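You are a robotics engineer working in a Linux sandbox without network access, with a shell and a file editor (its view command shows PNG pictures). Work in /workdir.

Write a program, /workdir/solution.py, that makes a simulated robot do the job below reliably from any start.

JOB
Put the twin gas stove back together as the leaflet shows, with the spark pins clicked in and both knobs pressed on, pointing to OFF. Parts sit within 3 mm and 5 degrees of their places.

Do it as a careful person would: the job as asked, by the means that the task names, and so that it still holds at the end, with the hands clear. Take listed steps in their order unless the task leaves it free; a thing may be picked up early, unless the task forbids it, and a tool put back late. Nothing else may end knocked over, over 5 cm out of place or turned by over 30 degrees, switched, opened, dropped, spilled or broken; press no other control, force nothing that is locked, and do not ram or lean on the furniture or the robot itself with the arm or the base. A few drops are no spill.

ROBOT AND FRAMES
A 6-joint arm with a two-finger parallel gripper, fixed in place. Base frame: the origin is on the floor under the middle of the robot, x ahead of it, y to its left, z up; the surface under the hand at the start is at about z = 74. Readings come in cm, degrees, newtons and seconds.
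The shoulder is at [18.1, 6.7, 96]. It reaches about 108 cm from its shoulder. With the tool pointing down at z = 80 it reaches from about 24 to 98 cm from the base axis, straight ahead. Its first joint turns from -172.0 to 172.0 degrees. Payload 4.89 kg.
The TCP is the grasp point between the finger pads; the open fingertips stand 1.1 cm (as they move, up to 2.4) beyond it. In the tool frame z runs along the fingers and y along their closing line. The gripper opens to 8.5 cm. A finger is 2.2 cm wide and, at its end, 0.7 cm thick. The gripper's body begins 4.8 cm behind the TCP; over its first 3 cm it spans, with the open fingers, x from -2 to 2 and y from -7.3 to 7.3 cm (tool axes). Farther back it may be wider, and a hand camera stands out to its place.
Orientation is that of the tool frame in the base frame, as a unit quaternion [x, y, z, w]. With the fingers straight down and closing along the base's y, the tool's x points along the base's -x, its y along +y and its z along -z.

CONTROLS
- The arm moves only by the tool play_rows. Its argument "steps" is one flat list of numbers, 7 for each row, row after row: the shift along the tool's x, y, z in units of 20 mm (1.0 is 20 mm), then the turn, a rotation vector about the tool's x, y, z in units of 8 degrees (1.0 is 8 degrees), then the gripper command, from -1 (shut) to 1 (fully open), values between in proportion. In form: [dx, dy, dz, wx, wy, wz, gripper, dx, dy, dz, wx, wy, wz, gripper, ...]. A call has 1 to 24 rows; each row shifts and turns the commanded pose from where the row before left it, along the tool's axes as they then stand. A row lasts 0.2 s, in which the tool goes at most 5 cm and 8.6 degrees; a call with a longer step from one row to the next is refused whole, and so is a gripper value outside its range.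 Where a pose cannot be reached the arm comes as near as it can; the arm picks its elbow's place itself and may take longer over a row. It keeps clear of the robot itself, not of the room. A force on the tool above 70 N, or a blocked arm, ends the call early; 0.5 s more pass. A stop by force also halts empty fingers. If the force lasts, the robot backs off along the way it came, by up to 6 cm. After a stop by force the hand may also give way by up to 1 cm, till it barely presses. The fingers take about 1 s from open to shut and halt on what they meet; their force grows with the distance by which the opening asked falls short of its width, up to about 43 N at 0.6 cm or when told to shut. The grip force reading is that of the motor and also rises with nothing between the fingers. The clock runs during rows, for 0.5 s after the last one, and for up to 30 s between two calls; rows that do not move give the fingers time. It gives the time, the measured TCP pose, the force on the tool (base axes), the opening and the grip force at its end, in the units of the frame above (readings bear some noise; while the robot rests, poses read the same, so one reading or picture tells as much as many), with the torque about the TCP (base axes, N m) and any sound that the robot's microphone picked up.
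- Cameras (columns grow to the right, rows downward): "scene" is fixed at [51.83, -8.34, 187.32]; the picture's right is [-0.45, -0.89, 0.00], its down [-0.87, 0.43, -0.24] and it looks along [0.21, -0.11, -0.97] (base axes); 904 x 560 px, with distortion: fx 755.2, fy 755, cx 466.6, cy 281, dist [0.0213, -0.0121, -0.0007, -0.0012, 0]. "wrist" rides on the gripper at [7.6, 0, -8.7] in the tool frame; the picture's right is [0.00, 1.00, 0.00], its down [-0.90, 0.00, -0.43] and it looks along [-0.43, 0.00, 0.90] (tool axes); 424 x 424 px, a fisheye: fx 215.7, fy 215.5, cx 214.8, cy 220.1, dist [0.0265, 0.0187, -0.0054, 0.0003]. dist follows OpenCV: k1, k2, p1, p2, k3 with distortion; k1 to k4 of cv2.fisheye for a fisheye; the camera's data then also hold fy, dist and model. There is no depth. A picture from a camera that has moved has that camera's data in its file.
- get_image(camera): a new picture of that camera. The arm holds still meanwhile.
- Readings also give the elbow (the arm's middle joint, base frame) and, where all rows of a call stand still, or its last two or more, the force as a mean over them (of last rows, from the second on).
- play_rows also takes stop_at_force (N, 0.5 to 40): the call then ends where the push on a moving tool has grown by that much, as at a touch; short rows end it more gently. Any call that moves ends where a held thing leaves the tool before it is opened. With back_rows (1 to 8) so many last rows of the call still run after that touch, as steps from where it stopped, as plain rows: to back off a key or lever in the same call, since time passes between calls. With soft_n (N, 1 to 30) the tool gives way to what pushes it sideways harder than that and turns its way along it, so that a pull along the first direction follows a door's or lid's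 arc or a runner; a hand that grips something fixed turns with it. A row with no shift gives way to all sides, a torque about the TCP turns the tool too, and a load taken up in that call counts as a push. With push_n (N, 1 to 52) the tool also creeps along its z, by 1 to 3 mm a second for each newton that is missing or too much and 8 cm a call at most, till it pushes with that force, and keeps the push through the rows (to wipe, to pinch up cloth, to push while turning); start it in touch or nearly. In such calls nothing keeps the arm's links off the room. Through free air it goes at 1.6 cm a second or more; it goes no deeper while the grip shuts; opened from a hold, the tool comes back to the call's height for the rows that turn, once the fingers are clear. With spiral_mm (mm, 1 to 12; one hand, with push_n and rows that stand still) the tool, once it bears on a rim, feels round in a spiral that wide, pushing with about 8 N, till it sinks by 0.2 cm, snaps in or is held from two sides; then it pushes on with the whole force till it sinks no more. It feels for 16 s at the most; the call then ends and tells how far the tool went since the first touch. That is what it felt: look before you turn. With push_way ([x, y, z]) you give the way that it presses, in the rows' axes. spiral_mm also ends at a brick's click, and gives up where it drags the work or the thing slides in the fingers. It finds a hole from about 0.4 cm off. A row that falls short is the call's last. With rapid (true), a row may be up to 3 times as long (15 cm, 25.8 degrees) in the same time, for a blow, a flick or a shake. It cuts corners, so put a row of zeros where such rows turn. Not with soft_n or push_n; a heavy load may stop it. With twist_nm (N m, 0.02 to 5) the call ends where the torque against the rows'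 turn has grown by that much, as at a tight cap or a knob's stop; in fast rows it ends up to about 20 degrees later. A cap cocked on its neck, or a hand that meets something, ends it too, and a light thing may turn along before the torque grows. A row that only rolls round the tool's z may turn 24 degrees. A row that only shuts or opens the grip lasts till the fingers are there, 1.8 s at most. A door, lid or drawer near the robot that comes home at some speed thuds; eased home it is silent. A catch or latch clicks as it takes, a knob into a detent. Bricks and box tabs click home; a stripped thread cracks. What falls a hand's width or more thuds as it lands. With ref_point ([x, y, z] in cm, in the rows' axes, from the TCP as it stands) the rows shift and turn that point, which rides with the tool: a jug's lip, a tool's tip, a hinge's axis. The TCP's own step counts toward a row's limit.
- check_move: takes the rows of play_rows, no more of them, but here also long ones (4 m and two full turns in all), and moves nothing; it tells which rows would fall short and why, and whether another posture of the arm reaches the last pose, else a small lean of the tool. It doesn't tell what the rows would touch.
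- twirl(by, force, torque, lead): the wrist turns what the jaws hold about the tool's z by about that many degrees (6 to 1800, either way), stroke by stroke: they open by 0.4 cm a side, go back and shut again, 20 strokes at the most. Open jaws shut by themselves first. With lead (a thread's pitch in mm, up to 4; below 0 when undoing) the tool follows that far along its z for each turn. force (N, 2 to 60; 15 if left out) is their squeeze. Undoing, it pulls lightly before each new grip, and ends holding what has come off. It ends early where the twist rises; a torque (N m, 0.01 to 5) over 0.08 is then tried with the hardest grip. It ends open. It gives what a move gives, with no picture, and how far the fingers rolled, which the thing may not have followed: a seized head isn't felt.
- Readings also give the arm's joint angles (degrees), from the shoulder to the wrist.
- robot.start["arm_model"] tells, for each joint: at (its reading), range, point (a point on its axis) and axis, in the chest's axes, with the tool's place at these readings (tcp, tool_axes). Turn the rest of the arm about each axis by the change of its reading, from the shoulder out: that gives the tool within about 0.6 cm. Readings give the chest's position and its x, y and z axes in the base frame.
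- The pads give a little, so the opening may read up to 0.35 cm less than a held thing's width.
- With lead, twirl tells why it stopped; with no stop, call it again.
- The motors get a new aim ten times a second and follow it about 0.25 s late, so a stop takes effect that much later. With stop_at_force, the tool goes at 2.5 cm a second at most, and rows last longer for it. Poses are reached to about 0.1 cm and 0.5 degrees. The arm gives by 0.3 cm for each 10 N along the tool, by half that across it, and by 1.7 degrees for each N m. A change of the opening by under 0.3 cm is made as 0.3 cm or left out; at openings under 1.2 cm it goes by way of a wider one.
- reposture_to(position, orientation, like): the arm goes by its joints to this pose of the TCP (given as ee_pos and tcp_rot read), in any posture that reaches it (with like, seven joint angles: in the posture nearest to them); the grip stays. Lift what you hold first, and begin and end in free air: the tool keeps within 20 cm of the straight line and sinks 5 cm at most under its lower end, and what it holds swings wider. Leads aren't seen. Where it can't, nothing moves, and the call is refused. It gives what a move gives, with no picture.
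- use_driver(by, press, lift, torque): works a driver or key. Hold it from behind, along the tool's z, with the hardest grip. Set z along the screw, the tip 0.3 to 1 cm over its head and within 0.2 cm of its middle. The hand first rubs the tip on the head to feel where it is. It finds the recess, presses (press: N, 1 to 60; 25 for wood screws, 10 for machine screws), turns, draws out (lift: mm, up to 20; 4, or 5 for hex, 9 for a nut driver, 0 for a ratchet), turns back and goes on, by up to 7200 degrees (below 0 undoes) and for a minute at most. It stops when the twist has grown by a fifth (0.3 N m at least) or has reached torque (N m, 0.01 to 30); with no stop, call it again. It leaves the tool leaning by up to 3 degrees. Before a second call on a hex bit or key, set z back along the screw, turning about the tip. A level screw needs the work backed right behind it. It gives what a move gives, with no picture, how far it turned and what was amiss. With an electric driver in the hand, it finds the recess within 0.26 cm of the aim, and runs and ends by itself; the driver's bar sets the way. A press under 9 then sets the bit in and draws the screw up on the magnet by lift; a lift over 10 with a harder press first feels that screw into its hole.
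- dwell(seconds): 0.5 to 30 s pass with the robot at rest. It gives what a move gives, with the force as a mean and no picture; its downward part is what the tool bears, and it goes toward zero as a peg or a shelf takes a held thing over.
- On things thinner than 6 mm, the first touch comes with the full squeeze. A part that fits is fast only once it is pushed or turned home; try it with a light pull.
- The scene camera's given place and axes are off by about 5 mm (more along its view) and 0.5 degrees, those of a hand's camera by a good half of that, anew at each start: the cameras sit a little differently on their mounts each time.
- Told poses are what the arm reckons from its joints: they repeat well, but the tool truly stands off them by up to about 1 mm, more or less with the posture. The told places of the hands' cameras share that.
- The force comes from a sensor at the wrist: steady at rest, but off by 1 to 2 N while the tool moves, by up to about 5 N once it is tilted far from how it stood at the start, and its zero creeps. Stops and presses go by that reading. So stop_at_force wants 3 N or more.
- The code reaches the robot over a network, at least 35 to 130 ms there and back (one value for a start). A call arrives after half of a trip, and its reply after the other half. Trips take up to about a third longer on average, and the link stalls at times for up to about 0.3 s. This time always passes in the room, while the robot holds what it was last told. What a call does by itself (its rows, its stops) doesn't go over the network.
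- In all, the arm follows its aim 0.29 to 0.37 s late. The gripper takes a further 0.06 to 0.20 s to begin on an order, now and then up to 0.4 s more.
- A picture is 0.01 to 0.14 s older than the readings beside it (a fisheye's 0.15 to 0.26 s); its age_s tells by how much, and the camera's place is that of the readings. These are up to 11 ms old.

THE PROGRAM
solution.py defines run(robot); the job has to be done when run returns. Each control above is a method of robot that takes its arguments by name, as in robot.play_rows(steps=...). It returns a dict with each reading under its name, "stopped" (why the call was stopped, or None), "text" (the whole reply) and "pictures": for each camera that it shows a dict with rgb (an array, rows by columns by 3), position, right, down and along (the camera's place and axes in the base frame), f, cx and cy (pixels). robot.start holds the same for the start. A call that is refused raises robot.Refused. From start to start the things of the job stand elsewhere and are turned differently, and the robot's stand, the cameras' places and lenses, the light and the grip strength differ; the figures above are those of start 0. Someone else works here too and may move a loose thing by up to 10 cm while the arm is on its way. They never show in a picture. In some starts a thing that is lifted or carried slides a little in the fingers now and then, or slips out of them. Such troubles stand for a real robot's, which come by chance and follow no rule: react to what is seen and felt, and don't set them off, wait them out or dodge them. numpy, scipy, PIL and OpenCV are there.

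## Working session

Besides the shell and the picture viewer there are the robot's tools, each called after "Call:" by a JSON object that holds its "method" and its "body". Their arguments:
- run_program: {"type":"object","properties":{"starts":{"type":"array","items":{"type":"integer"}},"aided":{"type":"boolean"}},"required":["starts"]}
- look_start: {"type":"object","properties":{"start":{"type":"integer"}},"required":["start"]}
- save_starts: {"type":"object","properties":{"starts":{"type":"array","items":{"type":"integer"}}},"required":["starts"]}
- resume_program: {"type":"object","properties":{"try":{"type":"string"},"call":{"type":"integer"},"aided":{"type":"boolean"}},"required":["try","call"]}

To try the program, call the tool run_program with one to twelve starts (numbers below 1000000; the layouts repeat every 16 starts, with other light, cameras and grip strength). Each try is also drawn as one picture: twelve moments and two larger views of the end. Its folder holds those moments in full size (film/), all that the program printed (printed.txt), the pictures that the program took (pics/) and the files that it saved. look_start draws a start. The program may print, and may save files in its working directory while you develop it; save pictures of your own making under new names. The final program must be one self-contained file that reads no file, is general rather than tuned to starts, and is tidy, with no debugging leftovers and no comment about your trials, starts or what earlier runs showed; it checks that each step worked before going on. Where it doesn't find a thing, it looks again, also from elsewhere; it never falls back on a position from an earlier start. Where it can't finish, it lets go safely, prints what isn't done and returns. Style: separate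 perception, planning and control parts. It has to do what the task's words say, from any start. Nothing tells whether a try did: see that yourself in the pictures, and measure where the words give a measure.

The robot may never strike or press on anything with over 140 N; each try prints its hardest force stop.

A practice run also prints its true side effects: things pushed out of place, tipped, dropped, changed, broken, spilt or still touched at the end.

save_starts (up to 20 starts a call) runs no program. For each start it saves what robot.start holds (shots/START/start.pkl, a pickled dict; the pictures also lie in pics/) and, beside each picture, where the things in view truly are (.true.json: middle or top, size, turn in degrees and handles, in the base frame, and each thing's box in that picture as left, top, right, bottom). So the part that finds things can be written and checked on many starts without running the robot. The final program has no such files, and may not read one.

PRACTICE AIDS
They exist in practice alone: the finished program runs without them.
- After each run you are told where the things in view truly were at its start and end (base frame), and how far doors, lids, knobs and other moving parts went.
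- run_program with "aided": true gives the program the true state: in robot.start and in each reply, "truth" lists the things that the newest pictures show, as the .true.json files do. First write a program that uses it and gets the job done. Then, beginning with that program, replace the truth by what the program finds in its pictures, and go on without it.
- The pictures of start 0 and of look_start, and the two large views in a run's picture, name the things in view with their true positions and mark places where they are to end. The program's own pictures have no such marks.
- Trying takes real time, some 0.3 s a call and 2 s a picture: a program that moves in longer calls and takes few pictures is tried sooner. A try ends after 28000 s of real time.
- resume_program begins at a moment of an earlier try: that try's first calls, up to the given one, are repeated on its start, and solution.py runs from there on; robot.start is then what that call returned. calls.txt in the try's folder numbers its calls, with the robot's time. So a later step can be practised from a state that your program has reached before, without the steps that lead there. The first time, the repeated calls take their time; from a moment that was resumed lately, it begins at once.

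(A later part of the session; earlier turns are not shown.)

```bash
cd /workdir && cat src/e_scene.py
```

```text
# ======================================================================================
# Perception: the stove and its parts
# ======================================================================================

SEEN = 0.54             # likeness from which a search counts a part as seen
STILL_THERE = 0.4       # likeness below which a part is not where it was thought to be
SEAT_PLAY = 0.28, 4.5   # how far, and by how many degrees, a part may be off its seat
TOPPLED = 60            # tilt from which a part counts as fallen over
CELL = 0.25


class Part(Body):
    """A part of the stove. `step` is the line of the leaflet that it fulfils, once it does."""

    def __init__(self, kind, pose, step=None):
        super().__init__(kind.shape, pose)
        self.kind, self.step = kind, step
        self.faint = False          # whether it was once taken for gone while it lay where it does

    def clashes(self, other):
        """Whether both are readings of one and the same thing."""
        apart, narrow, wide = np.linalg.norm(self.centre - other.centre), *sorted((self.kind.width, other.kind.width))
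        if self.kind is other.kind:
            return apart < max(narrow, 1.0)
        return other.step is None and apart < (max(0.4 * wide, 1.3) if wide < 1.8 * narrow else 1.0 * (wide < 4))

    def lies_like(self, other, within):
        return self.kind is other.kind and np.linalg.norm(self.centre - other.centre) < within

    def covers(self, other):
        rise = self.centre - other.centre
        return 0 < rise[2] < 4 and np.hypot(*rise[:2]) < other.kind.width < 1.25 * self.kind.width

    def sits_in(self, seat):
        twisted = abs(wrap(heading(seat.R.T @ self.pose.R[:, 0]), self.kind.period)) if self.kind.period else 0
        return (np.linalg.norm(self.centre - seat(self.shape.centre)) < SEAT_PLAY[0]
                and max(angle_between(self.pose.axis, seat.axis), twisted) < SEAT_PLAY[1])


def best_views(body, views, blockers, count=5):
    """The views that show most of the body."""
    points = body.pose(body.shape.points[::len(body.shape.points) // 16])

    def worth(view):
        q = view.camera.inv(points)
        shown = view.shows(view.project(q))
        for other in blockers:
            shown[shown] = ~other.hides(points[shown], view.camera.p)
        return (shown * q[:, 2] / (q ** 2).sum(1)).mean()
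    return sorted(views, key=worth, reverse=True)[:count]


def likeness(part, views, blockers):
    """From 0 to 1: how well the views show this part at its pose, by edges and by colour."""
    traces = [Trace(part, view, blockers) for view in views]
    inside, outside = (np.vstack([trace.tones_beside(offset) for trace in traces]) for offset in (-2, 2.5))
    if not len(inside):
        return 0.0
    brightness, material = np.median(inside[:, 0]), part.shape.material
    dark = brightness < -0.7 or (material == "black" and np.median(outside[:, 0] - inside[:, 0]) > 0.25)
    yellow = np.median(inside[:, 1:].sum(1)) > 0.42
    fitting = yellow if material == "brass" else not yellow and dark == (material == "black")
    return agreement(traces) * (1 if fitting else 0.7)


def shown_well(body, view, blockers):
    """Whether the view should show most of the body, from near by."""
    return (np.linalg.norm(view.camera.p - body.centre) < 30 and unit(view.camera.inv(body.centre))[2] > 0.7
            and Trace(body, view, blockers).in_sight > 0.6)


def best_reading(part, starts, pivot, room, views, blockers, sunk=lambda guess: 0):
    """Fit a part from each of several poses, with this slack about a frame of its own. Tells the best likeness and pose.

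    A reading counts for less the deeper it has `sunk` into what bears the part.
    """
    readings = []
    for guess in map(part.at, starts):
        fit([(guess, guess.pose @ pivot, room)], views, (2.5, 1.7, 1.1, 0.8), blockers)
        readings.append((likeness(guess, views, blockers) - 0.4 * max(sunk(guess) - 0.15, 0), guess.pose))
    return max(readings, key=first)


def reread(part, pivot, rooms, views, blockers, sunk=lambda guess: 0):
    """Fit a part anew with ever more slack; a freer reading counts only where it is clearly the better one."""
    best = -1, None
    for room in rooms:
        wide = np.diag(room)[room > slack(0.25, 0.25, 0.25, 4.5, 4.5, 4.5)]
        starts = [(part.pose @ pivot).nudged(twist) @ pivot.inv for twist in [np.zeros(6), *wide, *-wide]]
        reading = best_reading(part, starts, pivot, room, views, blockers, sunk)
        if reading[0] > best[0] + 0.05:
            best = reading
    return best


def read_hold(kind, grasp, view):
    """The tool's pose in the frame of the part that it holds, allowing for slides between the pads."""
    part, rock = Part(kind, view.hand @ grasp.hold.inv), 3 * (kind is DISH)
    pivot = Pose(grasp.pinch.centre, part.pose.R.T @ turn_between(view.hand.axis, way_down(view.hand)) @ view.hand.R)
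    rooms = slack(0.04, 0.03, 0.04, 0.5, 0.5, 0.5), slack(0.04, 0.03, 0.45, rock, 0.5, 0.5), slack(0.5, 0.03, 0.45, rock, 8, 1)
    score, pose = reread(part, pivot, rooms, [view], [])
    DEBUG("hold", kind, score, grasp, pose.inv @ view.hand, view)
    slid = np.linalg.norm(pose(part.shape.centre) - part.centre) > 0.2 or angle_between(pose.axis, part.pose.axis) > 3
    return pose.inv @ view.hand if slid and score > STILL_THERE else grasp.hold


def pointer_lead(knob, views):
    """How much more clearly the white line shows where the knob's pose has it than on the other end."""
    lead = 0.0
    for view, end in itertools.product(views, (-1, 1)):
        if (view.camera.p - knob.centre) @ knob.pose.axis > 5:
            pixels = np.array([view.pixels(knob.pose(POINTER * (1, end, 1) + x * X)) for x in (-0.35, -0.1, 0, 0.1, 0.35)])
            bright = sample(view.tones, pixels)[..., 0].mean(1)
            if view.shows(pixels).all():
                lead += end * max(bright[1:4].max() - max(bright[0], bright[4]), 0)
    return lead


def mere_line(pin, views, blockers):
    """What speaks for a lying pin being only a stretch of some longer edge."""
    onwards = [pin.at(pin.pose.shifted(way * 3.5 * pin.pose.axis)) for way in (-1, 1)]
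    return max(0, *(likeness(stretch, views, blockers) - 0.25 for stretch in onwards))


def heights_under(points, bodies):
    """The height of the bodies' uppermost surface at each point's place."""
    low, eye = points.copy(), points.mean(0) + 1e4 * Z
    low[:, 2] = TABLE_LEVEL - 2
    for step in 16 / 2 ** np.arange(1, 10):
        low[:, 2] += step * np.any([body.hides(low + step * Z, eye) for body in bodies], axis=0)
    return low[:, 2]


def best_poses(scored):
    apart = peaks(scored, lambda a, b: np.linalg.norm(a.p - b.p) > 1.2 or angle_between(a.axis, b.axis) > 20, 12)
    return [pose for _, pose in apart]


class Terrain:
    """What parts can lie on: a map of heights over an area of a level frame."""

    def __init__(self, bodies, frame, low, high):
        self.frame, self.low = frame, np.array(low[:2], float)
        self.places = grid((low[0], high[0]), (low[1], high[1]), CELL)
        heights = heights_under(frame(self.places), bodies) - frame.p[2]
        self.heights = heights.reshape(len(np.unique(self.places[:, 0])), -1).astype(np.float32)

    def downhill(self, blur):
        smooth = cv2.GaussianBlur(self.heights, (0, 0), blur / CELL)
        return -np.stack(np.gradient(smooth, CELL), -1).reshape(-1, 2)

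    def rest(self, shape, R, places):
        """The places, each at the height where the turned shape comes to touch."""
        points = shape.points @ R.T
        points = points[points[:, 2] < points[:, 2].min() + 2]
        cells = ((places[:, :2] - self.low) / CELL).round().astype(int)
        heights = np.full(len(places), -np.inf)
        for point in points[::len(points) // 40 + 1]:
            at = np.ravel_multi_index((cells + (point[:2] / CELL).round().astype(int)).T, self.heights.shape, mode="clip")
            heights = np.maximum(heights, self.heights.ravel()[at] - point[2])
        return np.c_[places[:, :2], heights]

    def lies(self, kind, tumbled):
        """Pairs of a turn and the places where a part may lie so: upright, down a step, or fallen over."""
        yaws = range(0, min(kind.period, 180), 8 if kind.width > 4 else 30) or [0]
        downhill = self.downhill(kind.width / 2)
        least = np.maximum(0.94 * np.linalg.norm(downhill, axis=1), 0.25 / kind.width)
        tilts = [(np.eye(3), self.places)]
        for way in (turn(Z, angle)[:, 0] for angle in range(0, 360, 30)):
            sloping = self.places[downhill @ way[:2] > least]
            tilts += [(turn(np.cross(Z, way), tilt), sloping) for tilt in kind.slants]
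            tilts += [(turn(np.cross(Z, way), tilt), self.places) for tilt in kind.topples
                      if tumbled and (tilt < 180 or way[0] == 1)]
        return [(tilt @ turn(Z, yaw), places) for tilt, places in tilts for yaw in yaws if len(places)]

    def guesses(self, kind, tumbled, stack, earlier=None):
        """The poses at which a part best agrees with a stack of edges, and better than with an `earlier` one if given."""
        scored = []
        for R, places in self.lies(kind, tumbled):
            places, bodies = self.rest(kind.shape, R, places), [Body(kind.shape, Pose(R=R))]
            scores = stack.score(bodies, places, 60) - (earlier.score(bodies, places, 60).clip(0) if earlier else 0)
            scored += [(scores[i], Pose(places[i], R)) for i in np.argsort(scores)[-100:]]
        return best_poses(scored)

    def standing_pins(self, views, earlier):
        """The poses at which the views best show a standing pin that the earlier ones do not."""
        feet = np.c_[self.places[:, :2], self.heights.ravel()]
        spread = self.frame(feet).reshape(*self.heights.shape, 3)
        scores = (pin_flanks(views, spread) - pin_flanks(earlier, spread)).ravel()
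        return best_poses([(scores[i], Pose(feet[i])) for i in np.argsort(scores)[-1000:]])


class Scene:
    """What is known of the workplace."""

    def __init__(self, stove_pose):
        self.stove, self.board = Body(STOVE, stove_pose), Body(BOARD, stove_pose @ BOARD_AT)
        self.parts, self.forgotten = [], []
        self.hunches = []           # what the last search could not quite make out
        self.old_hunches = []
        self.first_views, self.first_parts, self.accounted_for = [], [], set()

    def bodies(self, but=None):
        """All that hides things or bears them."""
        return [Body(STOVE_BULK, self.stove.pose), Body(BOARD_BULK, self.board.pose), Body(TABLE_BULK, self.board.pose)] \
            + [part for part in self.parts if part is not but]

    def blockers(self, but):
        """What may hide a part."""
        return [self.stove, self.board] + [other for other in self.parts
                                           if other is not but and np.linalg.norm(other.centre - but.centre) < 18]

    def obstacles(self, but=None):
        return self.bodies(but) + [Body(LEAFLET_ROOM, self.stove.pose)]

    def loose(self, kind):
        return [part for part in self.parts if part.kind is kind and part.step is None]

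    def seat(self, step):
        self.parts.append(Part(step.kind, self.stove.pose @ step.seat, step))

    def forget(self, parts):
        self.parts = [part for part in self.parts if part not in parts]
        self.forgotten += parts

    def fit_stove(self, views, sigmas, mount=None):
        """Correct the stove's and the board's poses. Tells how well the stove agrees with the views."""
        fit([(body, body.pose, slack(1.5, 1.5, 1, 0, 0, 3)) for body in (self.stove, self.board)],
            views, sigmas, [self.stove] + self.parts, mount)
        return agreement([Trace(self.stove, view, self.parts) for view in views])

    def sunk(self, part):
        """How deep the part would lie in the table, the board or the stove's body."""
        solids = (TABLE_BULK, self.board), (BOARD_BULK.solids[0], self.board), (STOVE_BULK.solids[0], self.stove)
        return max(0, *(-solid.distance((body.pose.inv @ part.pose)(part.shape.points)).min() for solid, body in solids))

    def in_pin_hole(self, part):
        upright_pin = part.kind is PIN and part.pose.tilt < 12
        return upright_pin and np.linalg.norm(self.board.pose(PIN_HOLES) - part.pose.p, axis=1).min() < 0.7

    def at_rest(self, part, views):
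        """The best reading of the part as lying on level ground, at the nearest tilt that it can keep there."""
        tilt = min((0, *part.kind.topples), key=lambda tilt: abs(tilt - part.pose.tilt))
        if abs(tilt - part.pose.tilt) > 12:
            return 0, None
        pivot = Pose(part.shape.centre)
        pose = Pose(part.centre, turn(np.cross(Z, part.pose.axis), tilt - part.pose.tilt) @ part.pose.R) @ pivot.inv
        points = pose(part.shape.points)
        feet = points[points[:, 2] < points[:, 2].min() + 0.05]
        ground = self.board.pose.p[2] if self.in_pin_hole(part) else heights_under(feet, self.bodies(but=part)).max()
        pose = pose.shifted((ground - feet[:, 2].min()) * Z)
        room = slack(0.4, 0.4, 0.03, 0, 0, 12 * bool(part.kind.period or tilt % 180))
        return best_reading(part, [pose], pivot @ Pose(R=pose.R.T), room, views, self.blockers(but=part))

    def settle(self, part, views):
        """Fit a roughly placed loose part to the views. Tells its likeness."""
        blockers = self.blockers(but=part)
        views, pivot = best_views(part, views, blockers), Pose(part.shape.centre)
        room, rock = slack(0.5, 0.5, 0.5, 10, 10, 12 * bool(part.kind.period)), min(0.2, 0.5 / part.kind.width)
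        twists = [np.zeros(6)] + [size * np.eye(6)[k] for k, size in ((2, 0.4), (3, rock), (3, -rock), (4, rock), (4, -rock))]

        def reading(starts):
            return best_reading(part, starts, pivot, room, views, blockers, self.sunk)

        if self.in_pin_hole(part):
            score, part.pose = self.at_rest(part, views)
            return score + 0.05
        score, part.pose = reading([part.pose])
        level_score, level_pose = self.at_rest(part, views) if score > 0.35 else (0, None)
        if score > 0.35 and level_score < max(score - 0.08, SEEN + 0.05):
            for _ in range(2):
                lifted = part.pose.shifted(self.sunk(part) * Z)
                score, part.pose = reading([(lifted @ pivot).nudged(twist) @ pivot.inv for twist in twists])
        if level_score > max(score - 0.08, 0):
            score, part.pose = level_score, level_pose
        if part.kind is KNOB and pointer_lead(part, views) < 0:
            part.pose = part.pose @ Pose(R=turn(Z, 180))
        if part.kind is PIN and part.pose.tilt > TOPPLED and score > 0.35:
            score, part.pose = max((score, part.pose), self.at_rest(part.at(part.pose @ PIN_REVERSED), views), key=first)
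            score -= mere_line(part, views, blockers)
        if not part.kind.period:
            part.pose = Pose(part.pose.p, turn(Z, heading(np.cross(Z, part.pose.axis))) @ turn(X, part.pose.tilt))
        glimpsed = sum(Trace(part, view, blockers).in_sight for view in views)
        return score * min(0.5 + glimpsed / 4, 1) - 0.03 * (part.pose.tilt > 12)

    def follow(self, part, view):
        """Correct a loose part's place by a close view. Tells whether it is still there."""
        rooms = [slack(size, size, 0, 0, 0, 10 * size * bool(part.kind.period)) for size in (0.12, 0.4)]
        score, pose = reread(part, Pose(R=part.pose.R.T), rooms, [view], self.blockers(part))
        DEBUG("review", part, score, pose, view)
        if score > STILL_THERE and np.linalg.norm(view.hand.p - part.centre) < 13:
            part.pose = pose
        return score > STILL_THERE or part.faint

    def review(self, view):
        """Forget the loose parts that a new view shows to be gone, and return them."""
        gone = [part for part in self.parts
                if part.step is None and shown_well(part, view, self.blockers(part)) and not self.follow(part, view)]
        self.forget(gone)
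        return gone

    def shows_seated(self, step, views, strictly=True):
        """Whether the views show the part of this step in its seat; `strictly`, also no better beside it."""
        seat = self.stove.pose @ step.seat
        part, spin = Part(step.kind, seat), bool(step.kind.period)
        part.shape, points = step.kind.seated, step.kind.seated.points
        blockers = [body for body in self.blockers(part) if getattr(body, "step", None) is not step]
        rooms = [slack(0.06, 0.06, 0.03, 0.3, 0.3, spin)] + [slack(0.4, 0.4, 0.3, 6, 6, 6 * spin)] * strictly
        score, part.pose = reread(part, Pose(part.shape.centre), rooms, best_views(part, views, blockers), blockers,
                                  sunk=lambda guess: (seat(points) - guess.pose(points))[:, 2].max())
        DEBUG("seated", part, score, seat, views)
        return score > STILL_THERE and part.sits_in(seat) and (part.kind is not KNOB or pointer_lead(part, views) > 0)

    def uppermost(self):
        """The seated parts that have nothing on them."""
        return [part for part in {part.step.pile: part for part in self.parts if part.step}.values()
                if not any(other.step is None and other.covers(part) for other in self.parts)]

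    def survey(self, kinds, views):
        """The first search of the workplace. Later ones go by what has changed since."""
        self.search(kinds, views)
        self.first_views, self.first_parts = views, [part.at(part.pose) for part in self.parts]
        self.accounted_for = {kind for kind in kinds if len(self.loose(kind)) == kinds.count(kind)}

    def novelty(self, part):
        """What a sighting gains, or loses, by how little the first survey showed of it."""
        if part.kind not in self.accounted_for or any(part.lies_like(old, 1.0) for old in self.first_parts):
            return 0
        blockers = [self.stove, self.board]
        traces = [Trace(part, view, blockers) for view in best_views(part, self.first_views, blockers)]
        return min(0.3 - agreement(traces), 0.1, 0.05 * (sum(trace.in_sight for trace in traces) - 2))

    def search(self, kinds, views, low=(-58, -30), high=(58, 30), tumbled=False):
        """Look for one part of each listed kind in an area of the board's frame. Returns those found."""
        frame, sightings = self.board.pose, []
        terrain = Terrain(self.bodies(), frame, low, high)
        extent = frame, (*low, -1.6), (*high, terrain.heights.max() + 6.6 if tumbled else 6.8), (CELL, CELL, 0.4)
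        stack = EdgeStack(views, *extent)
        for kind in dict.fromkeys(kinds):
            guesses = terrain.guesses(kind, tumbled, stack)
            if kind in self.accounted_for and kind.width < 2.5:
                guesses += terrain.guesses(kind, tumbled, stack, EdgeStack(self.first_views, *extent))
            if kind is PIN:
                guesses += [Pose(hole) for hole in PIN_HOLES] + (terrain.standing_pins(views, self.first_views) if tumbled else [])
            for known in (self.forgotten, self.old_hunches):
                guesses += [frame.inv @ old.pose for old in known if old.kind is kind][-4:]
            for part in (Part(kind, frame @ pose) for pose in guesses):
                if not any(score > SEEN + 0.12 and part.clashes(other) and angle_between(part.pose.axis, other.pose.axis) < 45
                           for score, other in sightings):
                    sightings.append((self.settle(part, views) + self.novelty(part), part))
        return self._take_in(kinds, sightings)

    def _take_in(self, kinds, sightings):
        """Keep the best of the (likeness, part) sightings.

        A place counts for more where earlier searches had a hunch, and for less each time that it has come to nothing.
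        """
        wanted, found, rated, self.hunches = list(kinds), [], [], []
        for score, part in sightings:
            hints, letdowns = (sum(part.lies_like(old, 0.4) for old in known) for known in (self.old_hunches, self.forgotten))
            part.faint = letdowns > 0
            rated.append((score + 0.03 * (min(hints, 3) - max(letdowns - 1, 0)), part))
        for score, part in sorted(rated, key=first, reverse=True):
            DEBUG("sight", part, score)
            if part.kind in wanted and not any(part.clashes(other) for other in self.parts + self.hunches):
                if score > SEEN:
                    wanted.remove(part.kind)
                    found.append(part)
                    self.parts.append(part)
                elif score > STILL_THERE:
                    self.hunches.append(part)
        self.old_hunches += self.hunches[2::-1]
        return found


def DEBUG(*args):
    pass
```

```bash
cd /workdir && cat src/f_plan.py src/g_control.py
```

```text
# ======================================================================================
# Planning: reach, clearance, looks, routes and grasps
# ======================================================================================

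BACK_OFF = 7.0          # how far from a grasp the hand starts towards it
HOVER = 4.5             # how high above its seat a part is brought
RELEASE_PLAY = 1.1      # how much wider than a part the fingers open to leave it
FREE_SWING = -104, 30   # between these angles of the first joint the arm is clear of the robot's body

Posture = collections.namedtuple("Posture", "outward swing roll spare balls")
Grasp = collections.namedtuple("Grasp", "hold pinch opening")      # `hold` is the tool's pose in the part's frame
Plan = collections.namedtuple("Plan", "grasp goal")                # `goal` is the part's pose where it is let go


class Kinematics:
    """The arm in the posture that it starts in: elbow up, wrist above the tool."""

    def __init__(self, start):
        model = start["arm_model"]
        chest = Pose(start["chest position"], np.array(start["chest axes"]).T)
        point, axis, tcp = chest(model["point"]), np.array(model["axis"]) @ chest.R.T, chest(model["tcp"])
        self.shoulder = point[0]
        self.upper_arm, self.forearm = (np.linalg.norm(np.cross(point[i] - point[j], axis[1])) for i, j in ((3, 1), (4, 3)))
        self.offset = (point[5] - point[0]) @ axis[1]
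        self.wrist_step, self.tool_length = (point[5] - tcp) @ axis[5], (tcp - point[5]) @ axis[6]

    def posture(self, pose):
        """How the arm stands with the tool at this pose; `balls` (centre, radius) cover wrist and forearm."""
        wrist = pose.p - self.tool_length * pose.axis
        flat = (wrist - self.shoulder)[:2]
        swing = heading(flat) - np.degrees(np.arcsin(min(self.offset / np.linalg.norm(flat), 1)))
        outward, left = turn(Z, swing)[:, :2].T
        back = unit(np.cross(left, pose.axis))
        roll = np.degrees(np.arctan2(np.cross(back, pose.R[:, 0]) @ pose.axis, back @ pose.R[:, 0]))
        knuckle = wrist + self.wrist_step * back
        forearm_end = knuckle - self.offset * left
        span = np.linalg.norm(forearm_end - self.shoulder)
        along = unit(forearm_end - self.shoulder)
        to_elbow = (span ** 2 + self.upper_arm ** 2 - self.forearm ** 2) / (2 * span)
        elbow = self.shoulder + to_elbow * along + np.sqrt(max(self.upper_arm ** 2 - to_elbow ** 2, 0)) * np.cross(along, left)
        balls = [(*wrist, 6), (*knuckle, 6), (*(knuckle + forearm_end) / 2, 5.5)]
        balls += [(*(forearm_end + share * (elbow - forearm_end)), 6.5) for share in (0, 0.2, 0.4, 0.6)]
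        spare = min(self.upper_arm + self.forearm - span, span - 22, (forearm_end - self.shoulder) @ outward - 10)
        return Posture(outward, swing, roll, spare, np.array(balls))

    def reaches(self, pose):
        posture = self.posture(pose)
        return posture.spare > 0.7 and abs(posture.roll) < 170 and FREE_SWING[0] < posture.swing < FREE_SWING[1]

    def drawn_in(self, pose):
        """The pose, shifted towards the robot or away from it as far as the arm's length demands."""
        for _ in range(40):
            posture = self.posture(pose)
            if posture.spare > 0.7:
                break
            pose = pose.shifted(0.5 * posture.outward * (1 if np.linalg.norm(pose.p[:2]) < 60 else -1))
        return pose

    def between(self, start, end, pace):
        """Even steps along the straight line; the tool rolls the way that its joint allows."""
        a, b = self.posture(start), self.posture(end)
        lean = turn_between(start.axis, end.axis)
        expected = (b.roll - a.roll) - (b.swing - a.swing)
        roll = expected + wrap(heading((lean @ start.R).T @ end.R[:, 0]) - expected)
        count = int(np.ceil(max(np.linalg.norm(end.p - start.p) / pace, np.hypot(roll, angle_of(lean)) / 8, 1e-3)))
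        return [Pose(start.p + share * (end.p - start.p),
                     Pose().towards(Pose(R=lean), share).R @ start.R @ turn(Z, share * roll))
                for share in np.arange(1, count + 1) / count]


@functools.lru_cache(None)
def hand_balls(opening):
    """Points on the fingers and balls round the gripper's body and camera, as rows of (centre, radius)."""
    points = np.vstack([np.vstack([piece, Block(piece, 0.45 if piece[:, 2].max() > 0 else 1.2).edges[:, :3]])
                        for piece in gripper_pieces(opening)])
    return np.vstack([np.c_[points, 0.35 * (points[:, 2] < fingertip(opening) - 4.0)],
                      [(0, 0, -11.5, 4.5), (0, 0, -17, 4.5), (8.2, 0, -10.2, 2.6), (5, 0, -13, 2.6)]])


def gaps(balls, obstacles, enough=3.0):
    """The least distance from the balls to each obstacle, told up to `enough`."""
    result = []
    for obstacle in obstacles:
        near = balls[np.linalg.norm(balls[:, :3] - obstacle.centre, axis=1) < obstacle.shape.radius + balls[:, 3] + enough]
        gap = (obstacle.shape.distance(obstacle.pose.inv(near[:, :3]), near[:, 3] + enough) - near[:, 3]).min() if len(near) else enough
        result.append(min(gap, enough))
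    return np.array(result)


def backed_off(tool, by=BACK_OFF):
    return tool.shifted(-by * way_down(tool))


@functools.lru_cache(None)
def grasps_of(kind, anyhow):
    """All the grasps worth trying on a kind of part, each with what it costs in firmness.

    Taken `anyhow`, it may be held from any side, also by a mere corner of the pads.
    """
    grasps, leans = [], (7, 15, *range(25, 180 if anyhow else 70, 10))
    for pinch, flip, lean in itertools.product(kind.pinches, (1, -1), (0, *leans, *np.negative(leans))):
        across = flip * pinch.across
        endwise = abs(across[2]) > 0.9
        if endwise and not anyhow:
            continue
        along = turn(across, lean) @ (-Y if endwise else unit(across * across[2] - Z))
        bites = [(0, pinch.reach, 0), (0, 0.45 * pinch.reach, 1)] + [(0.88, 0.22, 2), (-0.88, 0.22, 2)] * anyhow
        plays = [(2.2, 0), (1.2, 0.1)] + [(0.7, 0.6)] * anyhow
        for (aside, depth, bite_cost), (play, play_cost) in itertools.product(bites, plays):
            pads = Pose(pinch.centre, np.array([np.cross(across, along), across, along]).T)
            cost = abs(lean) / (12 if kind.push else 35) + pinch.cost + bite_cost + play_cost
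            grasps.append((cost, Grasp(pads @ Pose((aside, 0, depth - fingertip(pinch.width))), pinch,
                                       min(pinch.width + play, FULL_OPENING))))
    return grasps


def ways_to_sit(kind, seat):
    """The goals for a part that goes to its seat: a function that lists (cost, pose of the part) for a grasp."""
    return lambda grasp: [(0, seat @ Pose(R=turn(Z, yaw))) for yaw in range(0, 360, kind.period or 10)]


def ways_to_lie(part, spot):
    """The goals for a part that is put down at a spot: so that it ends upright, or else with its head to the robot."""
    def goals(grasp):
        tilts = [(tilt / 30, tilt) for tilt in (0, 25, 45, 60, 72) if tilt <= part.kind.rights_from] + [(6, part.pose.tilt)]
        for (cost, tilt), sign, yaw in itertools.product(tilts, (1, -1), range(0, 360, 30)):
            R = turn(Z, yaw) @ turn(grasp.pinch.across * (1, 1, 0), sign * tilt)
            yield cost * (1 + 0.3 * R[:2, 2] @ unit(spot[:2])), Pose(spot - (part.shape.points @ R[2]).min() * Z, R)
    return goals


class Planner:
    def __init__(self, joints, mount):
        self.joints, self.mount = joints, mount
        self.failed = []            # poses of the tool at which a grasp came to nothing

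    def balls(self, pose, opening, load=None):
        """What the arm takes up at this pose; a load is a body given in the tool's frame."""
        hand = hand_balls(round(opening, 1))
        balls = [np.c_[pose(hand[:, :3]), hand[:, 3]], self.joints.posture(pose).balls]
        if load is not None:
            points = (pose @ load.pose)(load.shape.points[::3])
            balls.append(np.c_[points, np.zeros(len(points))])
        return np.vstack(balls)

    def look(self, target, distance, obstacles, side=0.0, pitch=0.0):
        """A pose that shows the target ahead of the open fingers.

        The camera stands `side` degrees round from the robot's side of the tool. `pitch` leans the
        tool's tip towards the camera's side. Far targets are seen with the tool leaning outwards.
        """
        outward = self.joints.posture(Pose(target, turn(Y, 180))).outward
        upright = turn(Z, heading(outward) + side) @ turn(Y, 180 + pitch)
        sight = turn(Y, -8) @ Z
        for extra, lean in itertools.product((0, 3, 6, 10, 15), range(0, 65, 5)):
            R = turn(np.cross(outward, Z), lean) @ upright
            pose = Pose(target - R @ ((distance + extra) * sight + self.mount.p), R)
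            if self.joints.reaches(pose) and gaps(self.balls(pose, FULL_OPENING), obstacles).min() > 2:
                return pose
        return None

    def route(self, start, goal, opening, obstacles, load=None):
        """Waypoints to the goal: up, across above whatever is in the way, and down."""
        for level in np.arange(min(start.p[2], goal.p[2]), 125, 1.0):
            corners = [self.joints.drawn_in(pose.shifted(max(level - pose.p[2], 0) * Z)) for pose in (start, goal)]
            way = [corners[0]] + self.joints.between(*corners, 1.5)
            if all(gaps(self.balls(pose, opening, load), obstacles).min() > 1.4 for pose in way):
                break
        return corners + [goal]

    def awkwardness(self, tool):
        """What speaks against working at this pose of the tool; infinite where the arm cannot."""
        lean = angle_between(tool.axis, -Z)
        if lean > 70 or not (self.joints.reaches(tool) and self.joints.reaches(backed_off(tool))):
            return np.inf
        failures = sum(np.linalg.norm(old.p - tool.p) < 1 and angle_of(old.R.T @ tool.R) < 20 for old in self.failed)
        return lean / 70 + (self.joints.posture(tool).roll / 260) ** 2 + 1.2 * failures

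    def crowding(self, tool, openings, obstacles, may_graze=False):
        """What the nearness of things to the hand's way down costs; infinite where it would hit them."""
        balls = [self.balls(backed_off(tool, back), openings[0]) for back in (1.5, 4)]
        gap = gaps(np.vstack(balls + [self.balls(tool, opening) for opening in openings]), obstacles, 1.5)
        if gap.min() < (-0.15 if may_graze else 0.04):
            return np.inf
        return (0.25 / (gap.clip(0) + 0.15) - 0.25 / 1.65 - 30 * gap.clip(None, 0)).sum()

    def placing(self, grasp, goals, obstacles):
        """The cost and the pose of the tool that put a part so held to the best of its goals."""
        options = [(cost + self.awkwardness(pose @ grasp.hold), pose @ grasp.hold) for cost, pose in goals(grasp)]
        best = np.inf, None
        for cost, tool in sorted(options, key=first):
            if cost < best[0]:
                cost += self.crowding(tool, (grasp.pinch.width + RELEASE_PLAY, grasp.pinch.width), obstacles)
                best = min(best, (cost, tool), key=first)
        return best

    def plan(self, part, goals, obstacles, anyhow=False):
        """The best way to take the part from where it lies to one of the goals, or None."""
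        toppled = part.pose.tilt > TOPPLED
        options = [(cost + self.awkwardness(part.pose @ grasp.hold), grasp) for cost, grasp in grasps_of(part.kind, anyhow or toppled)
                   if not toppled or abs(part.pose.R[2] @ grasp.pinch.across) < 0.2]
        best, placings = (np.inf, None), {}
        least_pick = least_place = np.inf
        for cost, grasp in sorted(options, key=first):
            if cost == np.inf or cost + 0.7 * (least_pick + least_place) > best[0] < np.inf:
                break
            tool = part.pose @ grasp.hold
            pick = self.crowding(tool, (grasp.opening, grasp.pinch.width), obstacles, may_graze=anyhow) \
                + self.crowding(tool, (grasp.opening,), [part])
            if cost + pick < best[0]:
                alike = tuple(np.r_[grasp.hold.R[2] if part.kind.period < 360 else grasp.hold.R.ravel(), grasp.hold.inv.p].round(2))
                if alike not in placings:
                    placings[alike] = self.placing(grasp, goals, obstacles)
                place, tool = placings[alike]
                least_pick, least_place = min(least_pick, pick), min(least_place, place)
                if cost + pick + place < best[0]:
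                    best = cost + pick + place, Plan(grasp, tool @ grasp.hold.inv)
        return best[1]

    def plan_aside(self, part, board, obstacles):
        """A way to lay the part out handier on a free spot of the board, or None."""
        width = part.kind.width + 1
        spots = board(grid((-44 + width, 44 - width), (-16 + width, 16 - width), 2))
        things = [body for body in obstacles if body.shape not in (BOARD_BULK, TABLE_BULK)] + [Body(Shape([PIN_BLOCK]), board)]
        room = np.array([gaps(np.array([[*spot + Z, width]]), things, 9).min() for spot in spots])
        handy = room - 0.1 * np.linalg.norm(spots - part.centre, axis=1) - 0.3 * np.abs(np.hypot(*spots[:, :2].T) - 68)
        for k in np.argsort(-handy)[:12:4]:
            plan = room[k] > 1 and self.plan(part, ways_to_lie(part, spots[k]), obstacles, anyhow=True)
            if plan:
                return plan
        return None

    def cross_grasp(self, part, tool, obstacles):
        """The best grasp on a standing part that closes across the way in which the tool now does, or None."""
        options = [(cost + self.awkwardness(part.pose @ grasp.hold) + 6 * abs(part.pose.R @ grasp.pinch.across @ tool.R[:, 1]), grasp)
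                   for cost, grasp in grasps_of(part.kind, False)]
        return next((grasp for cost, grasp in sorted(options, key=first)[:100]
                     if cost + self.crowding(part.pose @ grasp.hold, (grasp.opening, 0), obstacles) < np.inf), None)


# ======================================================================================
# Control
# ======================================================================================


class Trouble(Exception):
    """Something did not go as planned. `place` is where to look into it, if not under the hand."""

    def __init__(self, what, place=None):
        super().__init__(what)
        self.place = place


class OutOfReach(Trouble):
    """The arm fell short of a pose."""


class Arm:
    """The arm and its gripper. `aim` is the pose last commanded and `pose` the one last read."""

    def __init__(self, robot):
        self.robot, self.joints = robot, Kinematics(robot.start)
        self._read(robot.start)
        self.aim, self.asked_opening, self.sounds = self.pose, min(self.opening, FULL_OPENING), ""
        self.mount = self.pose.inv @ camera_pose(robot.start["pictures"]["wrist"])
        self.told_mount = self.mount.R

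    def _read(self, reply):
        self.pose = Pose(reply["ee_pos"], Rotation.from_quat(reply["tcp_rot"]).as_matrix())
        self.opening, self.stopped = reply["opening"], reply["stopped"]
        self.force = np.array(reply.get("mean force", reply["contact_force"]))

    def view_of(self, camera, picture):
        if camera != "wrist":
            return View(picture, Pose(), camera_pose(picture))
        return View(picture, Pose(self.pose.p, camera_pose(picture).R @ self.told_mount.T), self.mount, self.opening)

    def look(self, camera="wrist"):
        return self.view_of(camera, self.robot.get_image(camera=camera)["pictures"][camera])

    def _play(self, poses, **options):
        """Command one pose a row. Tells whether all rows ran."""
        for row in range(0, len(poses), 24):
            steps = []
            for pose in poses[row:row + 24]:
                twist = self.aim.twist_to(pose)
                steps += [*twist[:3] / 2, *np.degrees(twist[3:]) / 8, 2 * self.asked_opening / FULL_OPENING - 1]
                self.aim = pose
            reply = self.robot.play_rows(steps=[float(value) for value in steps], **options)
            self._read(reply)
            self.sounds += str(reply.get("heard", ""))
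            if self.stopped:
                self.aim = self.pose
                return False
        return True

    def move(self, *poses, pace=4.0):
        """Go through the poses in free air and come to rest. A small miss is corrected once."""
        for leeway in (1, 2):
            rows = []
            for start, end in zip((self.aim,) + poses, poses):
                rows += self.joints.between(start, end, pace) + [end]
            if not self._play(rows + [poses[-1]]):
                raise Trouble(f"the arm was stopped on its way ({self.stopped})")
            self.aim, poses = self.pose, poses[-1:]
            miss = max(np.linalg.norm(self.pose.p - poses[0].p) / 0.25, angle_of(self.pose.R.T @ poses[0].R) / 1.2)
            if miss < leeway:
                return
            if miss > 10:
                break
        raise OutOfReach("the arm did not get to where it was sent")

    def swing_home(self):
        """Go back to the pose of the start by the joints, which frees an arm that is hemmed in."""
        start = self.robot.start
        self._read(self.robot.reposture_to(position=list(start["ee_pos"]), orientation=list(start["tcp_rot"]),
                                           like=list(start["joint angles"])))
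        self.aim = self.pose

    def feel_to(self, pose, newtons, pace=0.2, slow=1.5):
        """Go towards the pose, at this pace for the last `slow` cm, until something is met. Tells whether it was."""
        start, way = self.aim.p, unit(pose.p - self.aim.p)
        near = pose.shifted(-way * min(slow, np.linalg.norm(pose.p - start)))
        rows = self.joints.between(self.aim, near, 0.5) + self.joints.between(near, pose, pace) + [pose]
        if self._play(rows, stop_at_force=newtons):
            return False
        self.aim = Pose(start + way * ((self.pose.p - start) @ way), pose.R)
        return True

    def set_opening(self, opening):
        self.asked_opening = min(opening, FULL_OPENING)
        self._play([self.aim])

    def _push_down(self, rows, newtons, **options):
        self._play([self.aim] * rows, push_n=newtons, push_way=[float(value) for value in self.aim.R.T @ -Z], **options)
        self.aim = self.pose

    def feel_for_seat(self, newtons):
        """Bear down and feel round in a spiral. Tells whether the held part sank in or is held from the sides."""
        self._push_down(10, newtons, spiral_mm=4)
        return any(word in str(self.stopped) for word in ("sank", "snap", "two sides"))

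    def press(self, newtons):
        """Push straight down, giving way to the sides, and ease off again."""
        self._push_down(10, newtons, soft_n=2)
        self._push_down(8, 1, soft_n=1)

    def give_way(self):
        self._play([self.aim] * 5, soft_n=1)
        self.aim = self.pose

    @property
    def clicked(self):
        return "snap" in self.sounds or "click" in self.sounds
```

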